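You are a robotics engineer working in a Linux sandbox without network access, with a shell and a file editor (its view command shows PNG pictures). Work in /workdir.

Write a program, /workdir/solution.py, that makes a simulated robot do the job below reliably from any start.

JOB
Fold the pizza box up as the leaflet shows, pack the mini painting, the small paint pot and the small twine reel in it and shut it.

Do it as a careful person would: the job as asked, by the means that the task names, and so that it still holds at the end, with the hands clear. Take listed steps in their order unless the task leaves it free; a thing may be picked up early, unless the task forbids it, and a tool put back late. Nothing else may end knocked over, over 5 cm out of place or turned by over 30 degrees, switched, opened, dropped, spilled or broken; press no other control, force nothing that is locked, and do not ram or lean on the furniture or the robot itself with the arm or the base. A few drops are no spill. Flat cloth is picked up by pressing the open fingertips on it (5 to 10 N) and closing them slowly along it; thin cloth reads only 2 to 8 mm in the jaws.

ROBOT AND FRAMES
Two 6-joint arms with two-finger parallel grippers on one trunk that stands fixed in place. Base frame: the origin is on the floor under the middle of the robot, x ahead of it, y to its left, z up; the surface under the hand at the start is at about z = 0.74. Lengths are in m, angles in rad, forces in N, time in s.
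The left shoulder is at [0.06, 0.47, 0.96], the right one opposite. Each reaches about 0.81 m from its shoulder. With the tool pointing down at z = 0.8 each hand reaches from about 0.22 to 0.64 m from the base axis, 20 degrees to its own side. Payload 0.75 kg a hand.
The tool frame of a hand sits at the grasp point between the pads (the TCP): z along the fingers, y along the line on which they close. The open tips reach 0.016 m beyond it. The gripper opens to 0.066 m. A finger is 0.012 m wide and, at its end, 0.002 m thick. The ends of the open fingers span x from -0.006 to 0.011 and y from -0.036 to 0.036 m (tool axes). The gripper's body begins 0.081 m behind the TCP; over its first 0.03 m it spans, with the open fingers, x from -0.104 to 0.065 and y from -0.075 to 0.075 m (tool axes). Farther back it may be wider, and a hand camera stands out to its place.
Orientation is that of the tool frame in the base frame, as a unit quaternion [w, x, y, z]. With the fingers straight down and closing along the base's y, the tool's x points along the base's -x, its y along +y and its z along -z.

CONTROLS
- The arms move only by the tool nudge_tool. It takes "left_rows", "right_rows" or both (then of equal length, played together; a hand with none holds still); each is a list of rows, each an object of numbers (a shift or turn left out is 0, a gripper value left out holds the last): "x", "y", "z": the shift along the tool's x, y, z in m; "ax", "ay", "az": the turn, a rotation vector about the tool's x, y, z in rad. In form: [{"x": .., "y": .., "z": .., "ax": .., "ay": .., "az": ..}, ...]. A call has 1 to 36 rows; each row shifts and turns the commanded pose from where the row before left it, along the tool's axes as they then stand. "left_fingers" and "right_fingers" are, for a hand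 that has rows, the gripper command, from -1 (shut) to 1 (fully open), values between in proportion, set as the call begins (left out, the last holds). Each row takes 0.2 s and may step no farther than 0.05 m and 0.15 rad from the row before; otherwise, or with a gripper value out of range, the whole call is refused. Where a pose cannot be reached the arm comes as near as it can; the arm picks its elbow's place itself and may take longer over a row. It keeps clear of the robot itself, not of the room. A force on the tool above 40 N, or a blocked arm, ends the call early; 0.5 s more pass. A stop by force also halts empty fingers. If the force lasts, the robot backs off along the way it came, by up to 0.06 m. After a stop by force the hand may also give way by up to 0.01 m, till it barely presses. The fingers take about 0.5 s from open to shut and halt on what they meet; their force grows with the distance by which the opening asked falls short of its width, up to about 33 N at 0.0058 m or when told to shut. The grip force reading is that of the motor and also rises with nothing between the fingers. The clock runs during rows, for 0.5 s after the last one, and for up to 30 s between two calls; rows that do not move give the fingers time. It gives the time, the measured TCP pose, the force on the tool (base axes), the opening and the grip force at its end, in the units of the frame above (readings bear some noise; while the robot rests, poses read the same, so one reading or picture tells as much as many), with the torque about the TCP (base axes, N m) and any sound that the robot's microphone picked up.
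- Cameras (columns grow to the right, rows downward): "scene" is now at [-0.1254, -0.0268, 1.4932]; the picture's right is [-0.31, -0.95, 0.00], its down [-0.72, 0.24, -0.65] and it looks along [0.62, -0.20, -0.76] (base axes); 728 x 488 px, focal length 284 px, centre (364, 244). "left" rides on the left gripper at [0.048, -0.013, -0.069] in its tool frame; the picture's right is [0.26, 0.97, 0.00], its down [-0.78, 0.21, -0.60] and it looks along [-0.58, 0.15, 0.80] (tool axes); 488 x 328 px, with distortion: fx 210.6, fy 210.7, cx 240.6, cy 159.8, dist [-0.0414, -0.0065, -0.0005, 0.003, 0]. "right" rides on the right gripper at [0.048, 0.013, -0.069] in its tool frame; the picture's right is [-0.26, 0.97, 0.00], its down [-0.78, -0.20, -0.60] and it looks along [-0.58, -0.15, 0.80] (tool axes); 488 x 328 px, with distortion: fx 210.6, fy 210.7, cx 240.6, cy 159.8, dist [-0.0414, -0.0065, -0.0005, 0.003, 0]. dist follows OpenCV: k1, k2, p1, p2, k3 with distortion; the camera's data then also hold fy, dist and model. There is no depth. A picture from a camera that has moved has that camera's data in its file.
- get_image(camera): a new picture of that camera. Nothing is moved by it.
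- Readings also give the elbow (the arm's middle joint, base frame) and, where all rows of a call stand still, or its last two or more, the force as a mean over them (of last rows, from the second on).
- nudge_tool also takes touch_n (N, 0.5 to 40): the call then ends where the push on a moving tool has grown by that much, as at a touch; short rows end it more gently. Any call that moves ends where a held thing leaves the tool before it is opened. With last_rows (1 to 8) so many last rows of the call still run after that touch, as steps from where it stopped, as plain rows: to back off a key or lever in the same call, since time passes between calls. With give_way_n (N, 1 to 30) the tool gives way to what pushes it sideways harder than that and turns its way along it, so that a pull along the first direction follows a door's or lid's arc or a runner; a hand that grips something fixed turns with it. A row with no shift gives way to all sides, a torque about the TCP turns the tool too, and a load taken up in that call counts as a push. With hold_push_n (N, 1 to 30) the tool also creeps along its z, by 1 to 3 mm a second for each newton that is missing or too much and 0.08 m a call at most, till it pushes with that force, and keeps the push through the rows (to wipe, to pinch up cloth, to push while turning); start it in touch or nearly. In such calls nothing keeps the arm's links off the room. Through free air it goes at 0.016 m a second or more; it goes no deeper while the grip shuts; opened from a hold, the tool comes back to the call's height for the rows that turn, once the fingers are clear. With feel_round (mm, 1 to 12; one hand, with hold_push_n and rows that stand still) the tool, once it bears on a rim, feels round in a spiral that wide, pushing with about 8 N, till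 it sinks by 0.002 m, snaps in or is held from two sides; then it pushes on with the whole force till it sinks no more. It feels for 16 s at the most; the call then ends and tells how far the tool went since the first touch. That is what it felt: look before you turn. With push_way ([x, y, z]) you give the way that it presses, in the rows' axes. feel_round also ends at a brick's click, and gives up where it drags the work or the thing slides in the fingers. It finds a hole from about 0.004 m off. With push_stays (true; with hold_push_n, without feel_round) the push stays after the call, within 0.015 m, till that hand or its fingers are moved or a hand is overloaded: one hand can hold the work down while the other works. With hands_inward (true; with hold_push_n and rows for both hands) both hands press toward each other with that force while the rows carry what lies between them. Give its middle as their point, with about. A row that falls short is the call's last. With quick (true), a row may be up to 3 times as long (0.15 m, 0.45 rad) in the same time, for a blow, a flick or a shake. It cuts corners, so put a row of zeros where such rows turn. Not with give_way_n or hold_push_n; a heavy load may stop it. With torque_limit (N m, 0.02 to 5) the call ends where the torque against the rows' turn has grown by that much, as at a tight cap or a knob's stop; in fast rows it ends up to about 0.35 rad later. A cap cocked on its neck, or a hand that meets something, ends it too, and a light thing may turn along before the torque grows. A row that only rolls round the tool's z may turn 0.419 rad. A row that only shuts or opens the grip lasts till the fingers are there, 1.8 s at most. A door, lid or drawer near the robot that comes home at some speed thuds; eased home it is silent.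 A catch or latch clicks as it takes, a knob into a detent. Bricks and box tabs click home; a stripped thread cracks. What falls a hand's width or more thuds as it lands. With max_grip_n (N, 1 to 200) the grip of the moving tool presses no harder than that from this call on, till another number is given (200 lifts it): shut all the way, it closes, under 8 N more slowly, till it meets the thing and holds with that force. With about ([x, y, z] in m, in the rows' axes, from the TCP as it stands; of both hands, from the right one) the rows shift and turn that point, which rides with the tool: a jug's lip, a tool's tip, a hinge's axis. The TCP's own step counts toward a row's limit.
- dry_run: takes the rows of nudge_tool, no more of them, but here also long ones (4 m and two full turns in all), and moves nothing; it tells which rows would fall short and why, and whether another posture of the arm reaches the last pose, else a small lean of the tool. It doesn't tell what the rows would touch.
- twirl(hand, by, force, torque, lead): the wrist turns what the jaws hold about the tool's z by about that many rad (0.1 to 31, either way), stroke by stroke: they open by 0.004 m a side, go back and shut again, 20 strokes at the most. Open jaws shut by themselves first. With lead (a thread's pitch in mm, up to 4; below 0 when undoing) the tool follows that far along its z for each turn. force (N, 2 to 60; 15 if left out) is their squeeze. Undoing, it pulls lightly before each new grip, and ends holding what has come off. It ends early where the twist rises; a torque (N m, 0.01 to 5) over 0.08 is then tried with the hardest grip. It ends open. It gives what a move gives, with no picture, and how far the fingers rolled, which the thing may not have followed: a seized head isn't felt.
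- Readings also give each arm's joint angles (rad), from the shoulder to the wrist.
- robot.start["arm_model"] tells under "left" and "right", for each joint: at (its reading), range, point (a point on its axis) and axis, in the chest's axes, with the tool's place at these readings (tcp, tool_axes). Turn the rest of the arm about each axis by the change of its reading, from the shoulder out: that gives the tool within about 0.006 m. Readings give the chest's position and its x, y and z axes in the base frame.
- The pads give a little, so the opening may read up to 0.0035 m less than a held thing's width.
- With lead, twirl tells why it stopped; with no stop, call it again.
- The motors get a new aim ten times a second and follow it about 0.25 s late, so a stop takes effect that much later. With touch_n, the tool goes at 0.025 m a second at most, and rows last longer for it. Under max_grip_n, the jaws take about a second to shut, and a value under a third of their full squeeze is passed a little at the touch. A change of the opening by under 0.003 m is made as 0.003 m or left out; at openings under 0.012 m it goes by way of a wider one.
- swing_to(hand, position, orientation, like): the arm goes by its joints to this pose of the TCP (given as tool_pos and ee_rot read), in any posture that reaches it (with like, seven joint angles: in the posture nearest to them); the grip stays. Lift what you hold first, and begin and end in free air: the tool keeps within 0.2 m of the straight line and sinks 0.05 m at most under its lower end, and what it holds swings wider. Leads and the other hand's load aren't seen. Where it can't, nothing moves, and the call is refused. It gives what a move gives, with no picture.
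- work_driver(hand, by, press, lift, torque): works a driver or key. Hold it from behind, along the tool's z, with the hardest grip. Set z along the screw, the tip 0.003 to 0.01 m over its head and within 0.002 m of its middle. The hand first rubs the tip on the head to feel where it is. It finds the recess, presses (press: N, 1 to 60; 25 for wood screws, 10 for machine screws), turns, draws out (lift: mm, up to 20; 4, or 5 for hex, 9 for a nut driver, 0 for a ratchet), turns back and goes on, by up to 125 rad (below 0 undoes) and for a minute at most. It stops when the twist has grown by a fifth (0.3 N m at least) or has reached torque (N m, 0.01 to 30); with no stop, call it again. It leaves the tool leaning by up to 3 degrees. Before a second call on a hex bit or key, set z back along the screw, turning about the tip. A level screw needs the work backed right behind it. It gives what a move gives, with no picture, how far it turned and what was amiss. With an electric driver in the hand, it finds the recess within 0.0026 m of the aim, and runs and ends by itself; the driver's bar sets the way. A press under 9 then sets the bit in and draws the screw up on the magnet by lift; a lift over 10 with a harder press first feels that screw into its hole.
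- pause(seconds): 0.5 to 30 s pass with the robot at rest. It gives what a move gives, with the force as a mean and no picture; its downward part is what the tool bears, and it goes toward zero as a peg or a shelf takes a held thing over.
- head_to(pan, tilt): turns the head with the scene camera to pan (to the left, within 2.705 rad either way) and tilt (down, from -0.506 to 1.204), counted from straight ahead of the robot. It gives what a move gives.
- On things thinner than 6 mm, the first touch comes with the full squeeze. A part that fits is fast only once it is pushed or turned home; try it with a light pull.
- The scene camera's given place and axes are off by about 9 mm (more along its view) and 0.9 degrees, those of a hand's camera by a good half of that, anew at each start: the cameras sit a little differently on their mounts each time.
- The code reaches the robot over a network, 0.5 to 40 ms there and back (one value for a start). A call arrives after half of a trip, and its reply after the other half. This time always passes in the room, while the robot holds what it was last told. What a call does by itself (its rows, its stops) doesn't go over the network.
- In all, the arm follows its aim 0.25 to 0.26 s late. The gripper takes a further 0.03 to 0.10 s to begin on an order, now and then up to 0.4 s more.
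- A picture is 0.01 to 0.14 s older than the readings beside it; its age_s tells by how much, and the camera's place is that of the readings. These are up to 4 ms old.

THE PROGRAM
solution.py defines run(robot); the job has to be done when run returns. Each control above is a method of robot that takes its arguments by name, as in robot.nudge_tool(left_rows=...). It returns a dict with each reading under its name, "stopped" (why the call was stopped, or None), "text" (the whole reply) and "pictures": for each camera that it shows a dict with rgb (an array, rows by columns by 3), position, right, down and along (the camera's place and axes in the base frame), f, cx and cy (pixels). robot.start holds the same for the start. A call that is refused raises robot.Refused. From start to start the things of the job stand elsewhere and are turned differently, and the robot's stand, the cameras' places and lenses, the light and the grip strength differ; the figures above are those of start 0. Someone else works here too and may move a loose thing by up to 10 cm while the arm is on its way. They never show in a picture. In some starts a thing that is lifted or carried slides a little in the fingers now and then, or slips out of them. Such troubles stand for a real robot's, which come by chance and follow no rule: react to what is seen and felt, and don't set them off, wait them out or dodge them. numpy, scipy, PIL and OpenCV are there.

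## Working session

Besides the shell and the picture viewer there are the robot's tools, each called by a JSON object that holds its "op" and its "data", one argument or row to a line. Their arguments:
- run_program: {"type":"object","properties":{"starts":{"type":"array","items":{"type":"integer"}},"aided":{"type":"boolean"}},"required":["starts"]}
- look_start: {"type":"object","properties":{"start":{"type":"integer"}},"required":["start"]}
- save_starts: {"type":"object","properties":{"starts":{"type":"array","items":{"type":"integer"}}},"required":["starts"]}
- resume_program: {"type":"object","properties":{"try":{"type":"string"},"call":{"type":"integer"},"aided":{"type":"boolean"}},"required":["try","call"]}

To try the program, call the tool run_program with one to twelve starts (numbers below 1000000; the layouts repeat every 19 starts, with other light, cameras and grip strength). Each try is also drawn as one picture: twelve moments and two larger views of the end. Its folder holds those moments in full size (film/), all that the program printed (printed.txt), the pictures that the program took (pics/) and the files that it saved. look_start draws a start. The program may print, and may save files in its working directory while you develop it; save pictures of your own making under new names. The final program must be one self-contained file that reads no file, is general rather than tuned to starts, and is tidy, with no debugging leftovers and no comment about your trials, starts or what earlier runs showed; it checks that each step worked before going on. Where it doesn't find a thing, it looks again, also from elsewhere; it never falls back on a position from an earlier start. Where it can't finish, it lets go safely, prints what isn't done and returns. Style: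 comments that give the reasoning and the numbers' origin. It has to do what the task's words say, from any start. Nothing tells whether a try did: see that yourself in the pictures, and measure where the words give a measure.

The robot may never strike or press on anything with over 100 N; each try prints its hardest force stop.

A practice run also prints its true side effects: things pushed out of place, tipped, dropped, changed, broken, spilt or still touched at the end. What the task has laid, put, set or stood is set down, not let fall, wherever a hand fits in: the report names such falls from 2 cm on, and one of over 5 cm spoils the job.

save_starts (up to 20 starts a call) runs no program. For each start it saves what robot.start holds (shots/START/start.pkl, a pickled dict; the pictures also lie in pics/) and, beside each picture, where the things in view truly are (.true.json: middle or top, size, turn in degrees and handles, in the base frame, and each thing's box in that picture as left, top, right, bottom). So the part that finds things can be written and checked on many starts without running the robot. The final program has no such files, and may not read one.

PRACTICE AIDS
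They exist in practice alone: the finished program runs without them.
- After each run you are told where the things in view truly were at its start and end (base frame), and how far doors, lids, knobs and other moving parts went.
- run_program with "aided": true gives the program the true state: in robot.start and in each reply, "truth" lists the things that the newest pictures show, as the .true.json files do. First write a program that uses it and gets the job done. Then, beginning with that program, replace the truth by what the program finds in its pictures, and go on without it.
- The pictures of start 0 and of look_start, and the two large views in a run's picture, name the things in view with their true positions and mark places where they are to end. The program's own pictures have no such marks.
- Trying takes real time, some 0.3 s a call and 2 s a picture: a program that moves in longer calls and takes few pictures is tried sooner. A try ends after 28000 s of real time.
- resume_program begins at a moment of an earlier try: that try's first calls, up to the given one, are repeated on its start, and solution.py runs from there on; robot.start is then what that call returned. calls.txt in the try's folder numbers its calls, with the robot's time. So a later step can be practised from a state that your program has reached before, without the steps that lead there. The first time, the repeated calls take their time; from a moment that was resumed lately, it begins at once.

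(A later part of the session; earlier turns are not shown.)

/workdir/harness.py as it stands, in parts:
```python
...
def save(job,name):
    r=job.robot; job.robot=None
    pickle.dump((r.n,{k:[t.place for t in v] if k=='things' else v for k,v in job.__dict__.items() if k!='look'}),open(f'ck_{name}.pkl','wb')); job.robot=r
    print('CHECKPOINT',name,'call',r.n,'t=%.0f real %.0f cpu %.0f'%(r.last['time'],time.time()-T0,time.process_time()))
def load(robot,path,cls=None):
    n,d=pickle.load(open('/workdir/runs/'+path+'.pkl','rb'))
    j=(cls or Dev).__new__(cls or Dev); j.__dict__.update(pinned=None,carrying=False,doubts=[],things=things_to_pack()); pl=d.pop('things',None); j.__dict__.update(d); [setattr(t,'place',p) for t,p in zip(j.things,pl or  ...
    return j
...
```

View /workdir/runs/173_start1531/film.png

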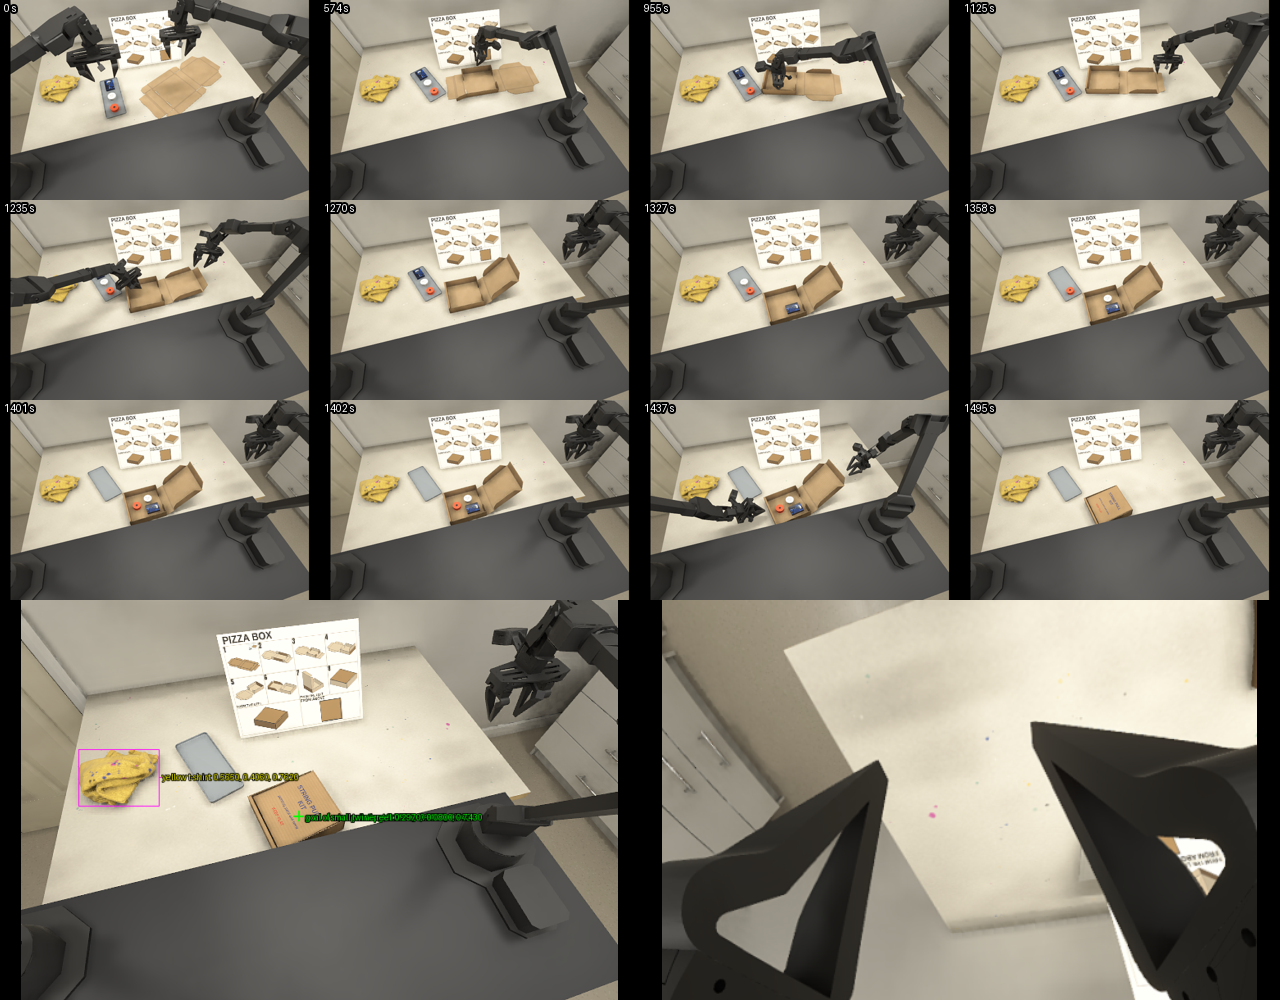

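```bash
cd /workdir; cmp solution.py old/core_173.py && echo same; ls runs/173_start1531/pics | sed -n 1,200p | tr '\n' ' ' | cut -c1-2500; cat runs/173_start1531/printed.txt | head -60
```

```text
same
000_left.json 000_left.png 000_right.json 000_right.png 000_scene.json 000_scene.png 003_scene.json 003_scene.png 007_right.json 007_right.png 010_right.json 010_right.png 012_right.json 012_right.png 015_right.json 015_right.png 017_right.json 017_right.png 020_right.json 020_right.png 023_right.json 023_right.png 028_left.json 028_left.png 030_left.json 030_left.png 033_left.json 033_left.png 035_left.json 035_left.png 038_left.json 038_left.png 040_left.json 040_left.png 042_left.json 042_left.png 045_scene.json 045_scene.png 046_scene.json 046_scene.png 048_scene.json 048_scene.png 049_right.json 049_right.png 057_scene.json 057_scene.png 060_scene.json 060_scene.png 061_right.json 061_right.png 079_scene.json 079_scene.png 080_right.json 080_right.png 098_scene.json 098_scene.png 099_right.json 099_right.png 1000_scene.json 1000_scene.png 1001_left.json 1001_left.png 1009_scene.json 1009_scene.png 1010_scene.json 1010_scene.png 1011_scene.json 1011_scene.png 1012_scene.json 1012_scene.png 1015_left.json 1015_left.png 1017_left.json 1017_left.png 1023_scene.json 1023_scene.png 1024_left.json 1024_left.png 102_scene.json 102_scene.png 1032_scene.json 1032_scene.png 1033_scene.json 1033_scene.png 1034_scene.json 1034_scene.png 1035_scene.json 1035_scene.png 1039_left.json 1039_left.png 103_right.json 103_right.png 1041_left.json 1041_left.png 1048_scene.json 1048_scene.png 1049_left.json 1049_left.png 1057_scene.json 1057_scene.png 1058_scene.json 1058_scene.png 1059_scene.json 1059_scene.png 1060_scene.json 1060_scene.png 1062_scene.json 1062_scene.png 1063_right.json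 1063_right.png 1070_scene.json 1070_scene.png 1072_scene.json 1072_scene.png 1073_left.json 1073_left.png 1078_scene.json 1078_scene.png 1079_right.json 1079_right.png 1088_scene.json 1088_scene.png 1110_scene.json 1110_scene.png 111_scene.json 111_scene.png 114_scene.json 114_scene.png 115_right.json 115_right.png 141_scene.json 141_scene.png 142_right.json 142_right.png 145_scene.json 145_scene.png 146_right.json 146_right.png 153_scene.json 153_scene.png 156_scene.json 156_scene.png 157_right.json 157_right.png 180_scene.json 180_scene.png 181_right.json 181_right.png 184_scene.json 184_scene.png 185_right.json 185_right.png 192_scene.json 192_scene.png 195_scene.json 195_scene.png 196_right.json 196_right.png 213_scene.json 213_scene.png 214_right.json 214_right.png 232_scene.json 232_scene.png 233_right.json 233_right.png 249_scene.json 249_scene.png 250_right.json 250_right.png 273_s
Done after 73 s: finding the blank
Done after 228 s: the far side wall
Done after 401 s: the near side wall
Done after 460 s: the near back ear
Done after 495 s: the far back ear
Done after 555 s: the far front ear
Done after 611 s: the near front ear
Done after 662 s: the front wall
Done after 730 s: the inner wall
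Done after 940 s: the far wing
Done after 1086 s: the near wing
Done after 1147 s: the flap
Done after 1260 s: the back wall
Done after 1401 s: the packing
Done after 1495 s: shutting the lid
The box is folded, packed and shut.
```

```bash
cd /workdir; python3 - <<'E'
from PIL import Image, ImageDraw
import glob,os
fs=sorted(glob.glob('runs/173_start1531/pics/*_scene.png'))
sel=[f for f in fs if 130<=int(os.path.basename(f).split('_')[0])<=160]
print(sel)
sel=sel[-6:]
W=Image.new('RGB',(728*2,488*3))
for i,f in enumerate(sel):
    im=Image.open(f).convert('RGB'); ImageDraw.Draw(im).text((5,5),os.path.basename(f),fill=(255,0,0))
    W.paste(im,((i%2)*728,(i//2)*488))
W.save('tmp/t1531.png')
E
sed -n 130,160p runs/173_start1531/calls.txt | cut -c1-220
```

```text
['runs/173_start1531/pics/141_scene.png', 'runs/173_start1531/pics/145_scene.png', 'runs/173_start1531/pics/153_scene.png', 'runs/173_start1531/pics/156_scene.png']
130 193.4 s nudge_tool
131 195.1 s nudge_tool
132 196.7 s nudge_tool
133 196.7 s get_image
134 197.6 s swing_to
135 203.5 s nudge_tool
136 203.5 s get_image
137 203.5 s get_image
138 204.7 s nudge_tool
139 207.3 s nudge_tool
140 208.4 s nudge_tool
141 209.7 s nudge_tool
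142 211.5 s nudge_tool
143 212.8 s nudge_tool
144 214.0 s nudge_tool
145 215.3 s nudge_tool
146 216.0 s nudge_tool
147 216.7 s nudge_tool
148 217.8 s nudge_tool
149 219.2 s nudge_tool
150 219.9 s nudge_tool
151 221.1 s nudge_tool
152 222.3 s nudge_tool
153 223.1 s nudge_tool
154 224.3 s nudge_tool
155 225.0 s nudge_tool
156 226.2 s nudge_tool
157 228.3 s nudge_tool
158 228.4 s get_image
159 228.4 s get_image
160 231.3 s swing_to
```

View /workdir/tmp/t1531.png

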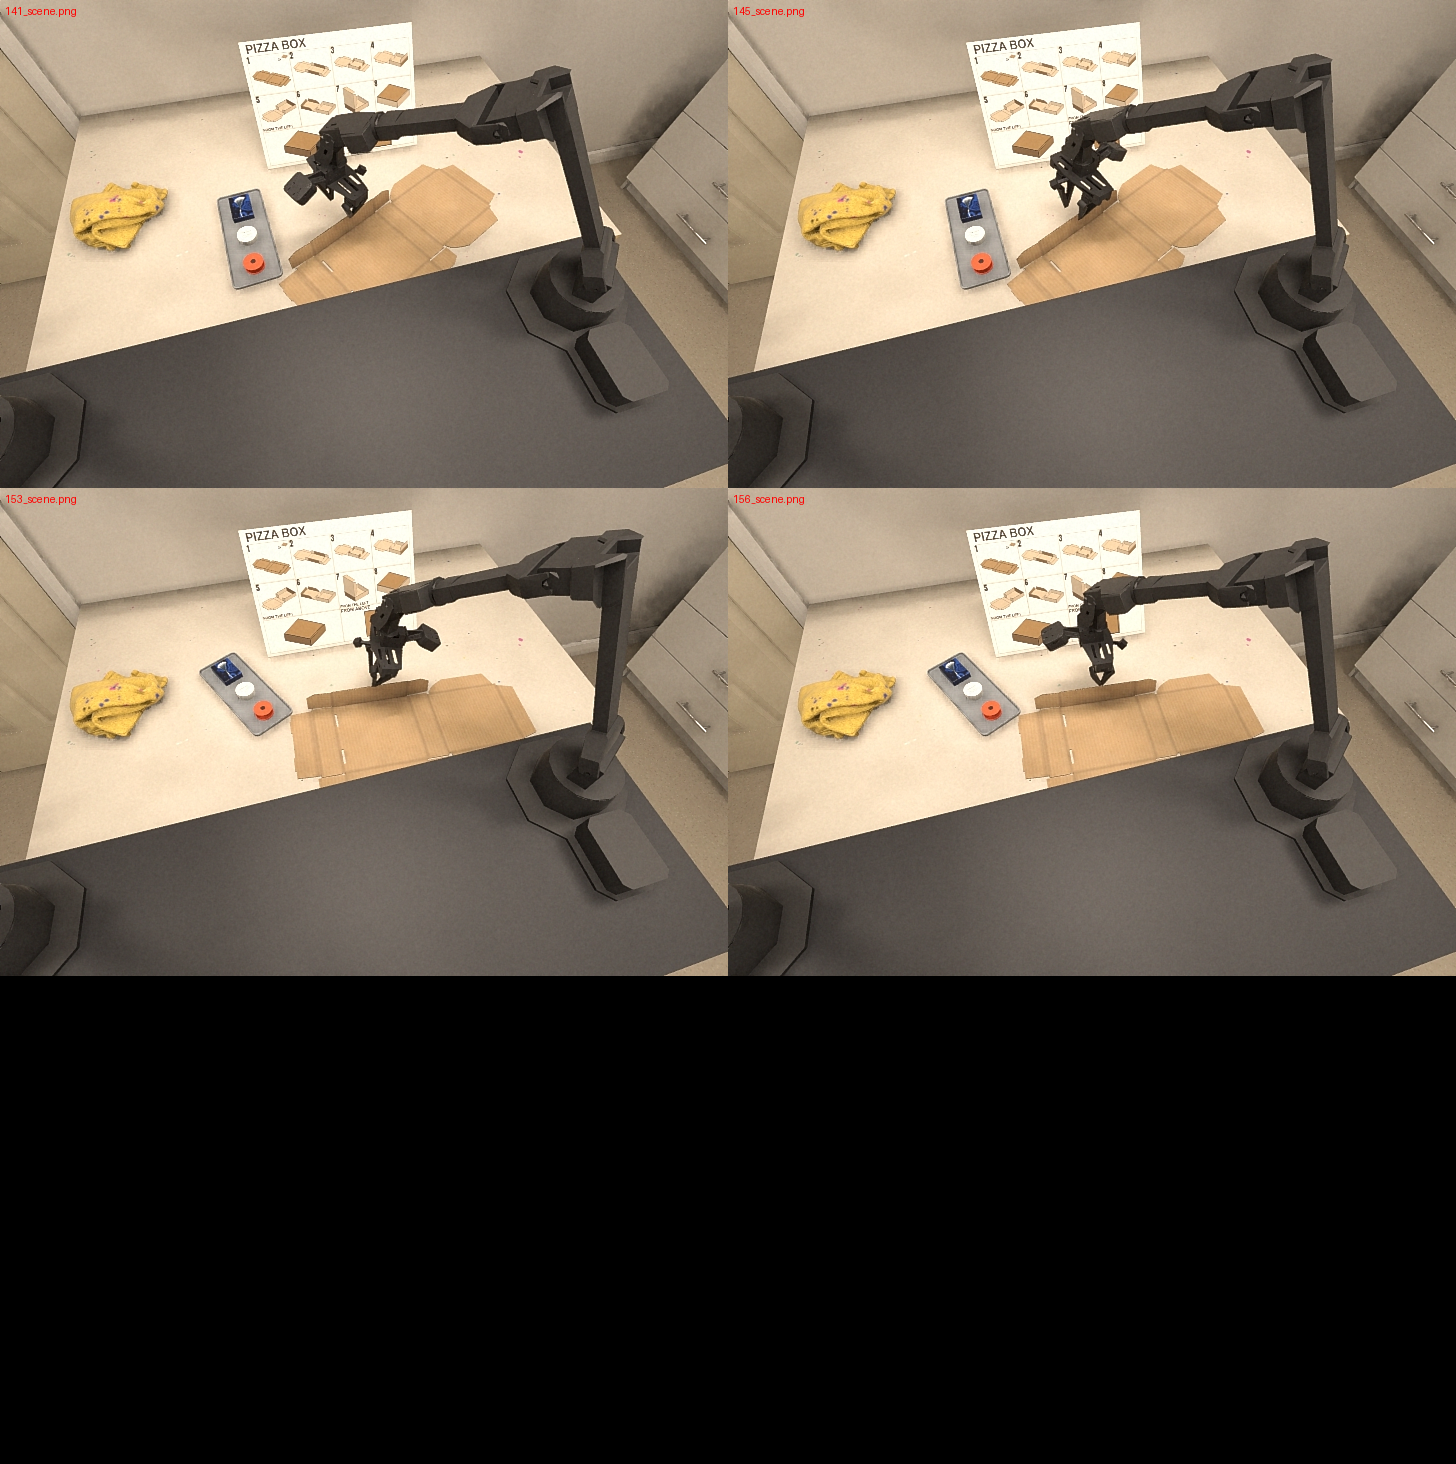

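```bash
cd /workdir; sed -n 100,130p runs/173_start1531/calls.txt | cut -c1-200; for n in 114 141 145 153 156; do python3 -c "
import json;d=json.load(open('runs/173_start1531/pics/${n}_scene.json'));print($n,{k:d[k] for k in d if k in('time','age_s','position','along')})"; done; grep -n "tray" core.py
```

```text
100 158.2 s nudge_tool
101 158.9 s nudge_tool
102 159.6 s nudge_tool
103 160.3 s nudge_tool
104 161.1 s nudge_tool
105 162.5 s nudge_tool
106 163.8 s nudge_tool
107 165.1 s nudge_tool
108 166.3 s nudge_tool
109 167.9 s nudge_tool
110 168.7 s nudge_tool
111 169.4 s nudge_tool
112 170.3 s nudge_tool
113 171.2 s nudge_tool
114 172.1 s nudge_tool
115 173.1 s nudge_tool
116 174.0 s nudge_tool
117 174.9 s nudge_tool
118 175.8 s nudge_tool
119 176.7 s nudge_tool
120 178.8 s nudge_tool
121 178.9 s get_image
122 178.9 s get_image
123 181.1 s swing_to
124 186.8 s nudge_tool
125 186.8 s get_image
126 186.9 s get_image
127 188.0 s nudge_tool
128 189.7 s nudge_tool
129 190.7 s nudge_tool
130 193.4 s nudge_tool
114 {'position': [-0.1327, -0.0208, 1.4826], 'along': [0.5265, -0.1474, -0.8373], 'age_s': 0.018}
141 {'position': [-0.1328, -0.0208, 1.4826], 'along': [0.5265, -0.1474, -0.8373], 'age_s': 0.036}
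145 {'position': [-0.1328, -0.0208, 1.4826], 'along': [0.5265, -0.1474, -0.8373], 'age_s': 0.04}
153 {'position': [-0.1328, -0.0208, 1.4826], 'along': [0.5265, -0.1474, -0.8373], 'age_s': 0.025}
156 {'position': [-0.1328, -0.0208, 1.4826], 'along': [0.5265, -0.1474, -0.8373], 'age_s': 0.035}
194:        self.tint = tint_of(smooth)     # card 0.15 to 0.25, table and robot 0, tray -0.08
198:        # ones but for the bluish tray, which is darker.
972:        # The tray is bluish grey; whatever else is not bare table may be a thing on it.
975:        tray, fit = best_match(votes, self.XS, self.YS,
977:        self.tray = tray if fit > 0.45 else None
1010:    def room_at(self, points, tray=True):
1011:        """How far points are from the base plate, the tray and the leaflet (below 0 inside)."""
1013:        tray = np.maximum((np.abs(local(points, self.tray)) - TRAY).max(-1), z - TRAY_TOP) if tray else 1.0
1017:        return np.minimum(self.from_plate(points), np.minimum(tray, leaflet))
1098:            if fit > 0.45 and self.room.tray is not None and self.room.leaflet is not None:
1100:        raise Stuck("the blank, the tray and the leaflet were not all found")
1144:            if misfit < 0.6 and room.tray is not None and room.leaflet is not None:
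2085:    """Half of the painting is blue; the rest is as grey as the tray, but less than half as light."""
2108:GRIP_HEIGHT = 14                # mm over the table: the fingertips then clear the tray's floor by 4 mm
2126:        near = self.room.tray if thing.place is None else thing.place
2158:        rooms = [walls, lid, self.room.room_at(hull, tray=False)]
```

```bash
cd /workdir; sed -n 950,1020p core.py; grep -n "def \|^class " core.py | sed -n 60,175p
```

```text
def turned_shapes(polygons, turns, cell, ring):
    """Templates for best_match: the polygons at each of the turns (degrees), with a ring round them."""
    half = int(max(np.linalg.norm(p, axis=1).max() for p in polygons) / cell) + ring + 2
    return {turn: ringed(drawn([p @ rot_z(turn)[:2, :2].T for p in polygons], cell, half), ring)
            for turn in np.radians(turns)}


def local(points, place):
    """Horizontal coordinates of points in the frame of a thing at place (x, y, turn)."""
    return (points[..., :2] - place[:2]) @ rot_z(place[2])[:2, :2]


class Room:
    """What the hands and the box have to keep clear of, from a scene picture without the arms."""

    CELL = 0.003
    XS, YS = np.arange(0.1, 0.95, CELL), np.arange(-0.9, 0.7, CELL)

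    def __init__(self, shot, camera, box):
        view = level_view(shot.rgb, camera, self.XS, self.YS, TABLE + 0.008)
        light, tint = view.mean(-1), tint_of(view)
        # The tray is bluish grey; whatever else is not bare table may be a thing on it.
        bare = (np.abs(tint) < 0.04) & (light > 0.78)
        votes = ((tint < -0.035) & (light > 0.52) & (light < 0.85)) - 1.0 * bare
        tray, fit = best_match(votes, self.XS, self.YS,
                               turned_shapes([rectangle(TRAY)], range(-90, 90, 2), self.CELL, 4))
        self.tray = tray if fit > 0.45 else None
        self.leaflet = self.find_leaflet(level_view(shot.rgb, camera, self.XS, self.YS, FIGURES_AT))

        # The table, or what is seen of it, ends at the first row or column with no bare spot.
        ends = (bare[:, np.abs(self.YS - box.place[1]) < 0.5].mean(1) < 0.08) & (self.XS < box.place[0])
        self.near_edge = self.XS[np.flatnonzero(ends).max(initial=0)]
        ends = ((light > 0.75)[np.abs(self.XS - 0.4) < 0.12].mean(0) < 0.3) & (self.YS < box.place[1] - 0.3)
        self.right_edge = self.YS[np.flatnonzero(ends).max(initial=0)]

    def find_leaflet(self, view):
        """The middle of the leaflet's foot and its turn, from the two brown spots most like its pictures."""
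        _, _, sizes, middles = cv2.connectedComponentsWithStats((tint_of(view) > 0.12).astype(np.uint8))
        spots = middles[:, ::-1] * self.CELL + [self.XS[0], self.YS[0]]
        scales = np.sqrt(sizes[:, 4] / FIGURE_AREA) * self.CELL
        apart = FIGURES[0] - FIGURES[1]
        # Until they are measured, the camera's errors may scale the view by over a tenth, but all of it alike.
        place, least = None, 0.15
        for left, right in itertools.permutations(np.flatnonzero(np.abs(scales - 1) < 0.3), 2):
            way = spots[left] - spots[right]
            turn = wrap(np.arctan2(*way[::-1]) - np.arctan2(*apart[::-1]))
            unlike = np.ptp([scales[left], scales[right], np.linalg.norm(way) / np.linalg.norm(apart)])
            if unlike < least and abs(turn) < 0.8:
                place, least = np.r_[spots[left] - rot_z(turn)[:2, :2] @ FIGURES[0], turn], unlike
        return place

    def on_table(self, points):
        return np.minimum(points[..., 0] - self.near_edge, points[..., 1] - self.right_edge)

    @staticmethod
    def from_plate(points):
        z = points[..., 2]      # the flat card passes under it
        return np.where(z > TABLE + 0.012, np.maximum(points[..., 0] - PLATE_FRONT, z - PLATE_TOP), 1.0)

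    def room_at(self, points, tray=True):
        """How far points are from the base plate, the tray and the leaflet (below 0 inside)."""
        z = points[..., 2]
        tray = np.maximum((np.abs(local(points, self.tray)) - TRAY).max(-1), z - TRAY_TOP) if tray else 1.0
        behind, aside = np.moveaxis(local(points, self.leaflet), -1, 0)
        leaflet = np.maximum((z - TABLE) * sind(LEAFLET_LEAN) - behind * cosd(LEAFLET_LEAN),
                             np.maximum(np.abs(aside) - LEAFLET_HALF, z - LEAFLET_TOP))
        return np.minimum(self.from_plate(points), np.minimum(tray, leaflet))


# ---------------------------------------------------------------- working on the box
454:    def note(self, reply):
461:    def shot(self, name):
466:    def swing(self, arm, p, R):
475:    def rows(self, arm, postures):
491:    def play(self, arm, postures, width=None, **options):
509:    def move(self, arm, poses, width=None, step=0.012, turn=0.1, **options):
516:    def grip(self, arm, width, **options):
523:def _panels():
529:    def whole(half):
562:def _flat(points, z=0.0):
578:def panel_at(u, v):
583:def _samples(lines):
597:class Box:
600:    def __init__(self, place, angles=None):
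610:    def __getitem__(self, name):
613:    def bent(self, angles):
618:    def points(self, flat, panels):
622:    def cloud(self):
629:    def cast(self, eye, rays):
642:def carried_by(names):
657:def card_votes(rgb):
664:def covered(votes, camera, box):
673:def find_box(shot, camera, states, turns, reach):
695:def edge_frames(camera, points, ahead):
702:class Matches:
705:    def __init__(self, shot, camera, box, reach, panels=ALL_PANELS):
716:    def in_view(shot, camera, box, samples, panels):
722:    def borders(self, shot, camera, box, reach, panels):
754:    def creases(self, shot, camera, box, reach, panels):
765:    def misfit(self, camera, box):
768:    def tally(self, camera, box, within=1.0):
774:def fit_camera_to_box(shot, camera, box, reaches):
784:def match_fingers(shot, camera, reach):
796:def fingers_in(shots, camera, reach):
812:def fit_mount(arm, shots):
825:def calibrate(arms, above, camera, box, views):
835:    def residuals(x):
856:def track(box, above, camera, guesses, arm=None, near=None):
868:    def matches(box, play, reach, panels):
872:    def views(play):
875:    def judged(found, box, play, within):
879:    def refine(box, play, reaches, panels):
885:        def state(x):
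890:        def residuals(x):
901:    def settled(place):
904:    def fit_at(place):
915:    def best(fits):
942:def rectangle(half):
946:def circle(radius):
951:def turned_shapes(polygons, turns, cell, ring):
958:def local(points, place):
963:class Room:
969:    def __init__(self, shot, camera, box):
986:    def find_leaflet(self, view):
1002:    def on_table(self, points):
1006:    def from_plate(points):
1010:    def room_at(self, points, tray=True):
1029:class Pose:
1032:    def __init__(self, at, R, point=TIP, force=(0, 0, 0), width=OPEN):
1036:    def but(self, at=None, force=(0, 0, 0)):
1039:    def at_height(self, z):
1042:    def hover(self):
1045:    def tool(self, place):
1052:def blended(poses, step):
1064:def leaning(toward_u, toward_v, closing):
1069:class Bench(Hands):
1072:    def __init__(self, robot):
1083:    def from_above(self):
1090:    def find_things(self):
1102:    def survey_postures(self, arm, count):
1128:    def survey(self):
1151:    def views_of_blank(self, arm):
1166:    def look(self, arm=None, guesses=()):
1185:    def play(self, arm, postures, width=None, **options):
1199:    def other(self, arm):
1202:    def clearance(self, arm, postures):
1217:    def travel(self, arm, q, width=None):
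1239:    def park(self, arm):
1244:    def follow(self, arm, poses, width=None, step=0.012, **options):
1248:    def push(self, arm, poses, width=None, most=32, **options):
1258:    def insist(self, arm, poses):
1269:    def where(self, arm, point=TIP):
1274:    def hold_down(self, arm, pose, force):
1281:    def clamp(self, arm, pose, force):
1288:    def landed(self, arm, pose, highest):
1297:    def withdraw(self, arm, width=None, height=HOVER + 15):
1311:    def room_for(self, work, places):
1326:    def room_for_box(self, places, drift=np.zeros(3)):
1332:    def handles(self):
1342:    def better_place(self, works, drift, least):
1360:    def shift(self, arm, handle, place):
1382:    def approach(self, arm, pose, width):
1390:    def rooms(self, works, drift):
1394:    def make_room(self, works, drift=np.zeros(3)):
1405:    def prepare(self, works, drift=np.zeros(3)):
1435:class Pinch:
1445:    def __init__(self, bench, name, side):
1451:    def inside(self, by):
1454:    def pose(self, tilt, width, force=(0, 0, 0), anchor=None):
1459:    def extremes(self):
1465:    def width(self):
1468:    def land(self, inside, tilt, width, force):
1475:    def settle(self):
1479:    def step(self, tilt, width, opening, grip, down, inward=0.0, rate=5.0, rows=1, most=31):
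1493:    def catch(self, angle, inside, down):
1508:    def loosen(self, angle, inside, grip):
1518:    def lift(self, angle):
1527:    def close_on(self, angle, most_tilt, upto):
1544:    def fold(self, angle, upto):
1547:    def flatten(self, angle, tilt):
1553:    def leave(self):
1564:def toward(angle):
1569:def on_roll(front, rolled, out):
1575:def on_lid(back, lid, out, off=0.0):
1581:def pitched(axis):
1586:def wipe(v, z, tilt, inward=0, down=0):
```

```bash
cd /workdir; sed -n 1020,1480p core.py
```

```text
# ---------------------------------------------------------------- working on the box

PARK = {"left": np.array([0.28, 0.50, 1.03]), "right": np.array([0.28, -0.55, 1.03])}  # out of the scene's view
HOVER = 80              # mm from the table to the fingertips, between two moves; the walls are 51 high
EASE_AS_LENGTH = 0.06   # m of room that count as much as 1 rad of a joint's ease
ROOMY, AMPLE = 0.008, 0.022     # room with which the box is left where it is, and beyond which more is no gain
U, V = np.eye(3)[:2]


class Pose:
    """A hand's pose in the box's frame: the tool's `point` lies `at` (mm) and pushes with `force` (N)."""

    def __init__(self, at, R, point=TIP, force=(0, 0, 0), width=OPEN):
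        self.at, self.R, self.point = np.array(at, float), R, point
        self.force, self.width = np.array(force, float), width

    def but(self, at=None, force=(0, 0, 0)):
        return Pose(self.at if at is None else at, self.R, self.point, force, self.width)

    def at_height(self, z):
        return self.but(np.r_[self.at[:2], z])

    def hover(self):
        return self.at_height(max(self.at[2], HOVER))

    def tool(self, place):
        """The tool's (p, R) with the box at a place, or at each of many."""
        turn = rot_z(place[..., 2])
        origin = np.stack([place[..., 0], place[..., 1], np.full(place.shape[:-1], TABLE)], -1)
        return origin + turn @ (self.at * MM - self.R @ self.point), turn @ self.R


def blended(poses, step):
    """The Poses after the first, with more of them in between, so that they lie `step` m apart at most."""
    path = []
    for a, b in zip(poses, poses[1:]):
        steps = between((a.at * MM, a.R), (b.at * MM, b.R), step)
        for k, (_, R) in enumerate(steps, 1):
            at, point, force = (x + (y - x) * k / len(steps)
                                for x, y in ((a.at, b.at), (a.point, b.point), (a.force, b.force)))
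            path.append(Pose(at, R, point, force, b.width))
    return path


def leaning(toward_u, toward_v, closing):
    """A tool that points down while its body leans by so many degrees toward u and v."""
    return tool_axes(-np.r_[np.tan(np.radians([toward_u, toward_v])), 1], np.array(closing, float))


class Bench(Hands):
    """Knows where the box is, moves it where there is room, and brings the hands to it."""

    def __init__(self, robot):
        super().__init__(robot)
        self.left, self.right = self.arms["left"], self.arms["right"]
        self.box = self.room = self.scene_error = None
        self.looked = None      # the arm that looked last, and its posture then
        self.pinned = None      # the arm that holds the box down, and the posture in which it does
        self.doubts = []        # the states that the creases worked on may be in, till they have been seen
        self.carrying = False

    # ---- finding out

    def from_above(self):
        shot = self.shot("scene")
        camera = shot.given.moved(self.scene_error)
        if self.box["back"] > 80:       # the table's brown edge would pass for a wall of the shut box
            shot.darken_before(camera, self.room.near_edge)
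        return shot, camera

    def find_things(self):
        """Finds the flat blank and what stands round it; turns the head until all of it is seen."""
        for aside in (None, 0.0, -0.35, 0.35):
            if aside is not None:
                self.note(self.robot.head_to(pan=aside, tilt=0.9))
            above = self.shot("scene")
            self.box, fit = find_box(above, above.given, [Box([0.4, -0.1, 0])], np.arange(-60, 61, 2), 0.35)
            self.room = Room(above, above.given, self.box)
            if fit > 0.45 and self.room.tray is not None and self.room.leaflet is not None:
                return above
        raise Stuck("the blank, the tray and the leaflet were not all found")

    def survey_postures(self, arm, count):
        """Postures, as unlike as can be, from which the arm's camera sees much of the blank."""
        outline = self.box.points(EDGES[0][::4], EDGES[2][::4])
        found = []
        for turn, lean, way, x, y, z in itertools.product(
                np.radians(range(-120, 121, 60)), (0.15, 0.55), np.radians(range(0, 360, 60)),
                (0.31, 0.38), self.box.place[1] + np.array([-0.12, 0.04, 0.2]), (0.84, 0.9)):
            p = np.array([x, y, z])
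            R = rot(lean * np.array([np.cos(way), np.sin(way), 0])) @ rot_z(turn) @ DOWN
            q = arm.inverse(p, R)
            # As long as the arm's errors are unknown, it needs 4 cm of room.
            if arm.ease(q) < 0.1 or abs(q[3]) > 1.0 or self.room.room_at(arm.hull(q, OPEN)).min() < 0.04:
                continue
            camera = arm.given_camera.carried(p, R)
            at = camera.project(outline)
            lowest = np.where(np.abs(at[:, 0] - 240) < 80, 310, 130)    # the fingers fill the lower corners
            seen = (at > 10).all(1) & (at[:, 0] < 478) & (at[:, 1] < lowest)
            found.append((np.sum(seen / np.linalg.norm(outline - camera.t, axis=1)), q))
        found.sort(key=lambda entry: -entry[0])
        good = [q for _, q in found[:max(count * 4, len(found) // 4)]]
        chosen = good[:1]
        while len(chosen) < min(count, len(good)):
            chosen.append(max(good, key=lambda q: min(np.linalg.norm((q - c) * [2, 1, 1, 2, 2, 0.5])
                                                      for c in chosen)))
        return sorted(chosen, key=lambda q: q[5])

    def survey(self):
        """Finds the blank, and measures on it the errors of the cameras and of the joint readings."""
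        for arm in self.arms.values():
            self.swing(arm, PARK[arm.name], DOWN)
        for _ in range(3):
            above = self.find_things()
            camera, _ = fit_camera_to_box(above, above.given, self.box, (6, 3, 2))
            views = self.views_of_blank(self.right) + self.views_of_blank(self.left)
            again = self.shot("scene")
            good, bad = Matches(again, camera, self.box, 2).tally(camera, self.box)
            if bad > 0.5 * good:
                continue        # someone has moved the blank meanwhile
            if min(sum(shot.name == name for shot, _ in views) for name in HANDS) < 3:
                continue
            self.scene_error, self.box, misfit = calibrate(self.arms, above, camera, self.box, views)
            room = Room(*self.from_above(), self.box)
            if misfit < 0.6 and room.tray is not None and room.leaflet is not None:
                self.room = room
                for arm in self.arms.values():
                    arm.correct(arm.usual_offsets)
                return
        raise Stuck("the cameras could not be measured on the blank")

    def views_of_blank(self, arm):
        shots, views = [], []
        for q in self.survey_postures(arm, 7):
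            self.travel(arm, q, OPEN)
            shots.append(self.shot(arm.name))
        self.park(arm)
        arm.mount = fit_mount(arm, shots)
        for shot in shots:
            fits = [fit_camera_to_box(shot, arm.camera(shot.joints).moved(np.r_[0, 0, 0, 0, 0, turn]), self.box,
                                      (30, 16, 8, 4, 2)) for turn in (0, -0.07, 0.07)]
            camera, agreeing = max(fits, key=lambda fit: fit[1])
            if agreeing > 60:
                views.append((shot, camera))
        return views

    def look(self, arm=None, guesses=()):
        """Measures the box anew, and with an arm's camera that arm's errors in its present posture."""
        self.doubts = list(guesses) or self.doubts
        for _ in range(3):
            above, camera = self.from_above()
            box, play, share = track(self.box, above, camera, self.doubts, arm, arm and self.shot(arm.name))
            if share > 0.6:
                self.box, self.doubts = box, []
                if arm:
                    arm.correct(arm.usual_offsets + play)
                self.looked = (arm, arm.goal) if arm else None
                return
            for each in self.arms.values():     # look again with nothing in the way
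                self.park(each)
            arm = None
        raise Stuck("the box is not as it should look")

    # ---- moving the hands

    def play(self, arm, postures, width=None, **options):
        """Card that springs out of the jaws ends a call, and the other hand's push: both are taken up again."""
        self.looked = None
        for _ in range(4):
            try:
                return super().play(arm, postures, width, **options)
            except Slipped as slip:
                if self.carrying:
                    raise
                postures = slip.args[0]
                if self.pinned and self.pinned[0] is not arm:
                    super().play(*self.pinned)
        raise Stopped("the card keeps springing out of the jaws")

    def other(self, arm):
        return self.left if arm is self.right else self.right

    def clearance(self, arm, postures):
        """The least room that the hand has in each of the postures."""
        hull = arm.hull(np.array(postures), OPEN)
        room = np.minimum(self.room.room_at(hull), hull[..., 2] - TABLE)
        other, card = self.other(arm), self.box.cloud()
        for points, radius, below in ((other.hull(other.goal, OPEN), 0.035, False),
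                                      (card[card[:, 2] > TABLE + 0.01], 0.02, True)):
            apart = hull[:, :, None] - points
            if below:       # the hand is not to pass under any card either
                gap = np.maximum(np.linalg.norm(apart[..., :2], axis=-1) - radius, apart[..., 2])
            else:
                gap = np.linalg.norm(apart, axis=-1) - radius
            room = np.minimum(room, gap.min(-1, initial=1.0))
        return room.min(-1)

    def travel(self, arm, q, width=None):
        """By the joints to a posture in free air, on a way lifted as far as is needed."""
        if arm.lost:
            with contextlib.suppress(self.robot.Refused):       # close to something: then at the next stop
                self.swing(arm, *arm.forward(arm.joints + arm.lag(arm.joints, 0)))
        needed = min(0.015, *self.clearance(arm, [arm.goal, q])) - 0.002
        ways = []
        for lift in (0.0, 0.03, 0.06, 0.1, 0.15):
            stops = [arm.goal, q]
            for end in stops[:2] if lift else ():
                p, R = arm.forward(end)
                raised = arm.inverse(p + lift * (UP + 0.3 * unit(PARK[arm.name] - p)), R)
                stops.insert(-1, raised if arm.ease(raised) > -0.1 and abs(raised - end).max() < 1.5 else end)
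            path = []
            for a, b in zip(stops, stops[1:]):
                n = int(max(1, np.ceil(np.abs((b - a) / [1, 1, 1, 1.6, 1.6, 2]).max() / 0.06)))
                path += [a + (b - a) * i / n for i in range(1, n + 1)]
            ways.append((self.clearance(arm, path).min(), path))
            if ways[-1][0] >= needed:
                break
        self.play(arm, max(ways, key=lambda way: way[0])[1] + [q], width)

    def park(self, arm):
        q = arm.inverse(PARK[arm.name], DOWN)
        if np.abs(q - arm.goal).max() > 0.1:
            self.travel(arm, q)

    def follow(self, arm, poses, width=None, step=0.012, **options):
        """Straight moves through Poses."""
        self.move(arm, [pose.tool(self.box.place) for pose in poses], width, step, **options)

    def push(self, arm, poses, width=None, most=32, **options):
        """A row for each of the Poses, with its force. Returns the postures."""
        postures, q = [], arm.goal
        for pose in poses:
            p, R = pose.tool(self.box.place)
            postures.append(arm.pressing(p + R @ pose.point, R, pose.point, self.box.R @ pose.force, q, most))
            q = postures[-1][0]
        self.play(arm, postures, width, **options)
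        return postures

    def insist(self, arm, poses):
        """Pushes through the Poses, and leans on harder by what the soft joints then fall short of the last."""
        q, strain = self.push(arm, poses + poses[-1:])[-1]
        for _ in range(3):
            short = (poses[-1].at - self.where(arm, poses[-1].point)) @ unit(poses[-1].force)
            if short < 1.5 or arm.force > 27:
                break
            strain = strain + 0.8 * (q - arm.joints - arm.offsets)
            self.play(arm, [(q, strain)] * 2)
        return q, strain

    def where(self, arm, point=TIP):
        """Where a point of the tool truly is, in the box's frame (mm)."""
        p, R = arm.pose()
        return (p + R @ point - self.box.origin) @ self.box.R / MM

    def hold_down(self, arm, pose, force):
        """Pins the card to the table with the shut fingertips."""
        self.follow(arm, [pose.at_height(9)], 0.0, max_grip_n=200)
        self.push(arm, [pose.but(force=-UP * f) for f in (2, 5, 9)])
        pose = self.landed(arm, pose, pose.at[2] + 1.5)
        self.pinned = arm, self.push(arm, [pose.but(force=-UP * f) for f in (0.7 * force, force)], most=29)

    def clamp(self, arm, pose, force):
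        """Takes a side wall, which may lean outward, between the pads and stands it upright."""
        name = "far side" if pose.at[0] > 0 else "near side"
        astride = pose.but(pose.at + np.sign(pose.at[0]) * U * 35 * cosd(self.box[name]))
        self.follow(arm, [astride.hover(), astride], pose.width)
        self.follow(arm, [pose, pose], 0.0, max_grip_n=force)

    def landed(self, arm, pose, highest):
        """The pose moved to where its point has come down, which from now on counts as where it was sent.

        Against a fingertip that sticks the arm is stiff, some 8 N a mm: pushes have to start from there."""
        at = self.where(arm, pose.point)
        pose = pose.but(np.r_[at[:2], min(at[2], highest)])
        arm.goal = arm.reach(*pose.tool(self.box.place))
        return pose

    def withdraw(self, arm, width=None, height=HOVER + 15):
        """Lifts the hand out, whatever it may brush against."""
        if self.pinned and self.pinned[0] is arm:
            self.pinned = None
        arm.lost = True     # rows are relative, so their errors add up; a few mm would take most of a push away
        for _ in range(3):
            p, R = arm.forward(arm.goal)
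            rise = max(0.01, TABLE + height * MM - p[2])
            with contextlib.suppress(Stopped):
                return self.move(arm, [(p + UP * 0.003, R), (p + UP * rise, R)], width, max_grip_n=200)
            width = OPEN        # it may have caught hold of something

    # ---- placing the box

    def room_for(self, work, places):
        """The least room (m) that the work [(arm, Poses)] has with the box at each of the places."""
        least = np.full(len(places), 1.0)
        for arm, poses in work:
            q = None
            for pose in poses:
                before, q = q, arm.inverse(*pose.tool(places))
                if before is not None:      # the tool cannot roll through its stop
                    q[:, 5] = before[:, 5] + wrap(q[:, 5] - before[:, 5])
                hull, commanded = arm.hull(q, pose.width), arm.hull(q - arm.offsets, pose.width)
                room = np.minimum(self.room.room_at(hull), self.room.from_plate(commanded))
                room = np.where(hull[..., 2] < TABLE + 0.004, np.minimum(room, self.room.on_table(hull)), room)
                least = np.minimum(least, np.minimum(room.min(-1), arm.ease(q) * EASE_AS_LENGTH))
        return least

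    def room_for_box(self, places, drift=np.zeros(3)):
        points = (self.box.points(EDGES[0][::9], EDGES[2][::9]) - self.box.origin) @ self.box.R + drift
        origins = np.c_[places[:, :2], [TABLE] * len(places)]
        points = points @ np.swapaxes(rot_z(places[:, 2]), -1, -2) + origins[:, None]
        return np.minimum(self.room.room_at(points).min(-1), self.room.on_table(places) - 0.08)

    def handles(self):
        """An arm, and poses in which it can move the box: clamping a side wall, else pressing on the bottom."""
        # The right arm would have to reach over a lid that stands upright.
        arm, v = (self.left, 25) if self.box["back"] + self.box["lid"] > 70 else (self.right, 0)
        clamps = [Pose((s * 91.6, v, 28), leaning(0, -arm.sign * lean, closing), width=0.045)
                  for s, name in ((1, "far side"), (-1, "near side")) if self.box[name] > 65
                  for lean in (10, 25) for closing in (U, -U)]
        return arm, clamps or [Pose((u, 0, 3), leaning(0, lean, closing), force=-15 * UP, width=0.0)
                               for u in (-40, 0, 50) for lean in (0, -20) for closing in (V, U)]

    def better_place(self, works, drift, least):
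        """An arm, its handle and a place to bring the box to, where a work has more than `least` room."""
        here, (arm, handles) = self.box.place, self.handles()
        turns = here[2:] if handles[0].force.any() else np.radians(np.arange(-28, 29, 4))  # pressing only slides it
        places = np.array(list(itertools.product(np.arange(0.28, 0.53, 0.008), np.arange(-0.28, 0.03, 0.012), turns)))
        room = np.minimum(self.room_for_box(places, drift) + ROOMY, AMPLE)
        places, room = places[room > least], room[room > least]
        room = np.minimum(room, np.max([self.room_for(work, places) for work in works], axis=0))
        way = np.linalg.norm((places - here) * [1, 1, 0.2], axis=1)
        for k in np.argsort(0.04 * way - room)[:200]:
            path = np.linspace(here, places[k], 9)
            passing = self.room_for_box(path)
            if room[k] > least and passing.min() > min(passing[0], 0.003) - 0.002:
                grips = [self.room_for([(arm, [handle, handle.hover()])], path).min() for handle in handles]
                if max(grips) > 0:
                    return arm, handles[np.argmax(np.minimum(grips, 0.015))], places[k]
        return None

    def shift(self, arm, handle, place):
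        pressing = handle.force.any()
        self.park(self.other(arm))
        self.approach(arm, handle, handle.width)
        places = np.linspace(self.box.place, place, 12)[1:]
        try:
            if pressing:
                # The fingers grip the card better (0.55) than the card grips the table (0.35).
                self.hold_down(arm, handle, -handle.force[2])
                force = handle.force - 0.35 * handle.force[2] * unit(np.r_[place[:2] - self.box.place[:2], 0])
                postures = [arm.pressing(p + R @ TIP, R, TIP, force, arm.goal) for p, R in map(handle.tool, places)]
                self.play(arm, postures + postures[-1:])
            else:
                self.clamp(arm, handle, 20)
                self.move(arm, list(map(handle.tool, places)), step=0.02)
                self.grip(arm, 0.04, max_grip_n=200)
            self.box = Box(place, self.box.angles)
        except Stopped:
            self.box = Box((self.box.place + place) / 2, self.box.angles)
        self.withdraw(arm, None if pressing else 0.04)
        self.look()

    def approach(self, arm, pose, width):
        """Brings the hand over a pose and looks from there, unless it has just done that."""
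        q = arm.reach(*pose.hover().tool(self.box.place))
        if not (self.looked and self.looked[0] is arm and np.abs(q - self.looked[1]).max() < 0.2):
            self.travel(arm, q, width)
            self.look(arm)
        self.travel(arm, arm.reach(*pose.hover().tool(self.box.place)), width)

    def rooms(self, works, drift):
        here = self.box.place[None]
        return np.minimum([self.room_for(work, here)[0] for work in works], self.room_for_box(here, drift)[0] + ROOMY)

    def make_room(self, works, drift=np.zeros(3)):
        """Moves the box if none of the works [(arm, Poses)] has room enough. Tells whether it did.

        drift is how the work may push the box along."""
        room = self.rooms(works, drift).max()
        move = room < ROOMY and self.better_place(works, drift, room + 0.004)
        if not move or (np.abs(move[2] - self.box.place) < (0.007, 0.007, 0.04)).all():     # it is set down no better
            return False
        self.shift(*move)
        return True

    def prepare(self, works, drift=np.zeros(3)):
        """Makes room for one of the works and brings its hands over their first poses. Returns its number."""
        for attempt in range(7):
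            if attempt < 4 and self.make_room(works, drift):
                continue
            room = self.rooms(works, drift)
            if room.max() < -0.012:
                raise Stuck("there is no room to work in")
            chosen = int(np.argmax(np.minimum(room, AMPLE)))
            first = {}
            for arm, poses in works[chosen]:
                first.setdefault(arm, poses[0])
            for arm in self.arms.values():
                if arm not in first:
                    self.park(arm)
            for arm, pose in first.items():
                self.approach(arm, pose, pose.width)
            if self.rooms(works, drift)[chosen] > min(room[chosen], ROOMY) - 0.004:     # else it has been moved
                return chosen
        raise Stuck("the box does not stay where it is put")


# ---------------------------------------------------------------- folding

# The creases spring back: bent to an angle they come to rest at about 0.55 of it, less 5 degrees.
# So each has to be bent nearly double to stay upright.

FLAT = 4        # degrees below which a panel's edge is as good as on the table


class Pinch:
    """Folds a panel up with one hand: one fingertip pins the card inside the crease, the other takes the edge.

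    The hand tilts about the inner fingertip. Lengths are in mm, angles in degrees."""

    # Where to take each panel: a point of its crease, the way to its edge, and its width.
    PANELS = {"far side": ((91.6, 0, 3), U, 48), "near side": ((-91.6, 0, 3), -U, 48),
              "far wing": ((87, -250, 3), U, 40), "near wing": ((-87, -250, 3), -U, 40),
              "flap": ((0, -327.4, 3), -V, 40.2)}

    def __init__(self, bench, name, side):
        self.bench, self.arm, self.side = bench, bench.right, side
        self.crease, self.out, self.length = self.PANELS[name]
        self.anchor = self.inside(18)
        self.tilt, self.eased = 0.0, 0.0

    def inside(self, by):
        return self.crease - self.out * (by + 2)        # the fingertip is 2 mm thick

    def pose(self, tilt, width, force=(0, 0, 0), anchor=None):
        R = tool_axes(self.out * sind(tilt) - UP * cosd(tilt), -self.side * (self.out * cosd(tilt) + UP * sind(tilt)))
        at = self.anchor if anchor is None else anchor
        return Pose(at, R, finger(self.side, (width + 4) * MM), force, width * MM)

    def extremes(self):
        near, far = self.inside(13), self.inside(self.length + 2)
        return [self.pose(0, 66, anchor=near), self.pose(-4, 66, anchor=near), self.pose(25, 50, anchor=near),
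                self.pose(50, 50, anchor=near), self.pose(50, 15, anchor=near), self.pose(36, 20, anchor=far)]

    @property
    def width(self):
        return self.arm.width / MM

    def land(self, inside, tilt, width, force):
        self.anchor, self.tilt, self.eased = self.inside(inside), tilt, 0.0
        pose = self.pose(tilt, width)
        self.bench.follow(self.arm, [pose.at_height(70), pose.at_height(9)], pose.width, max_grip_n=200)
        self.bench.push(self.arm, [pose.but(force=-UP * f) for f in np.linspace(3, 0.7 * force, 3)], most=26)
        self.settle()

    def settle(self):
        """Takes the spot that the inner fingertip has come to as its own."""
        self.anchor = self.bench.landed(self.arm, self.pose(self.tilt, self.width), 4).at

    def step(self, tilt, width, opening, grip, down, inward=0.0, rate=5.0, rows=1, most=31):
        """Tilts on, `rate` degrees a row, while the inner fingertip stays pressed on its spot.
```

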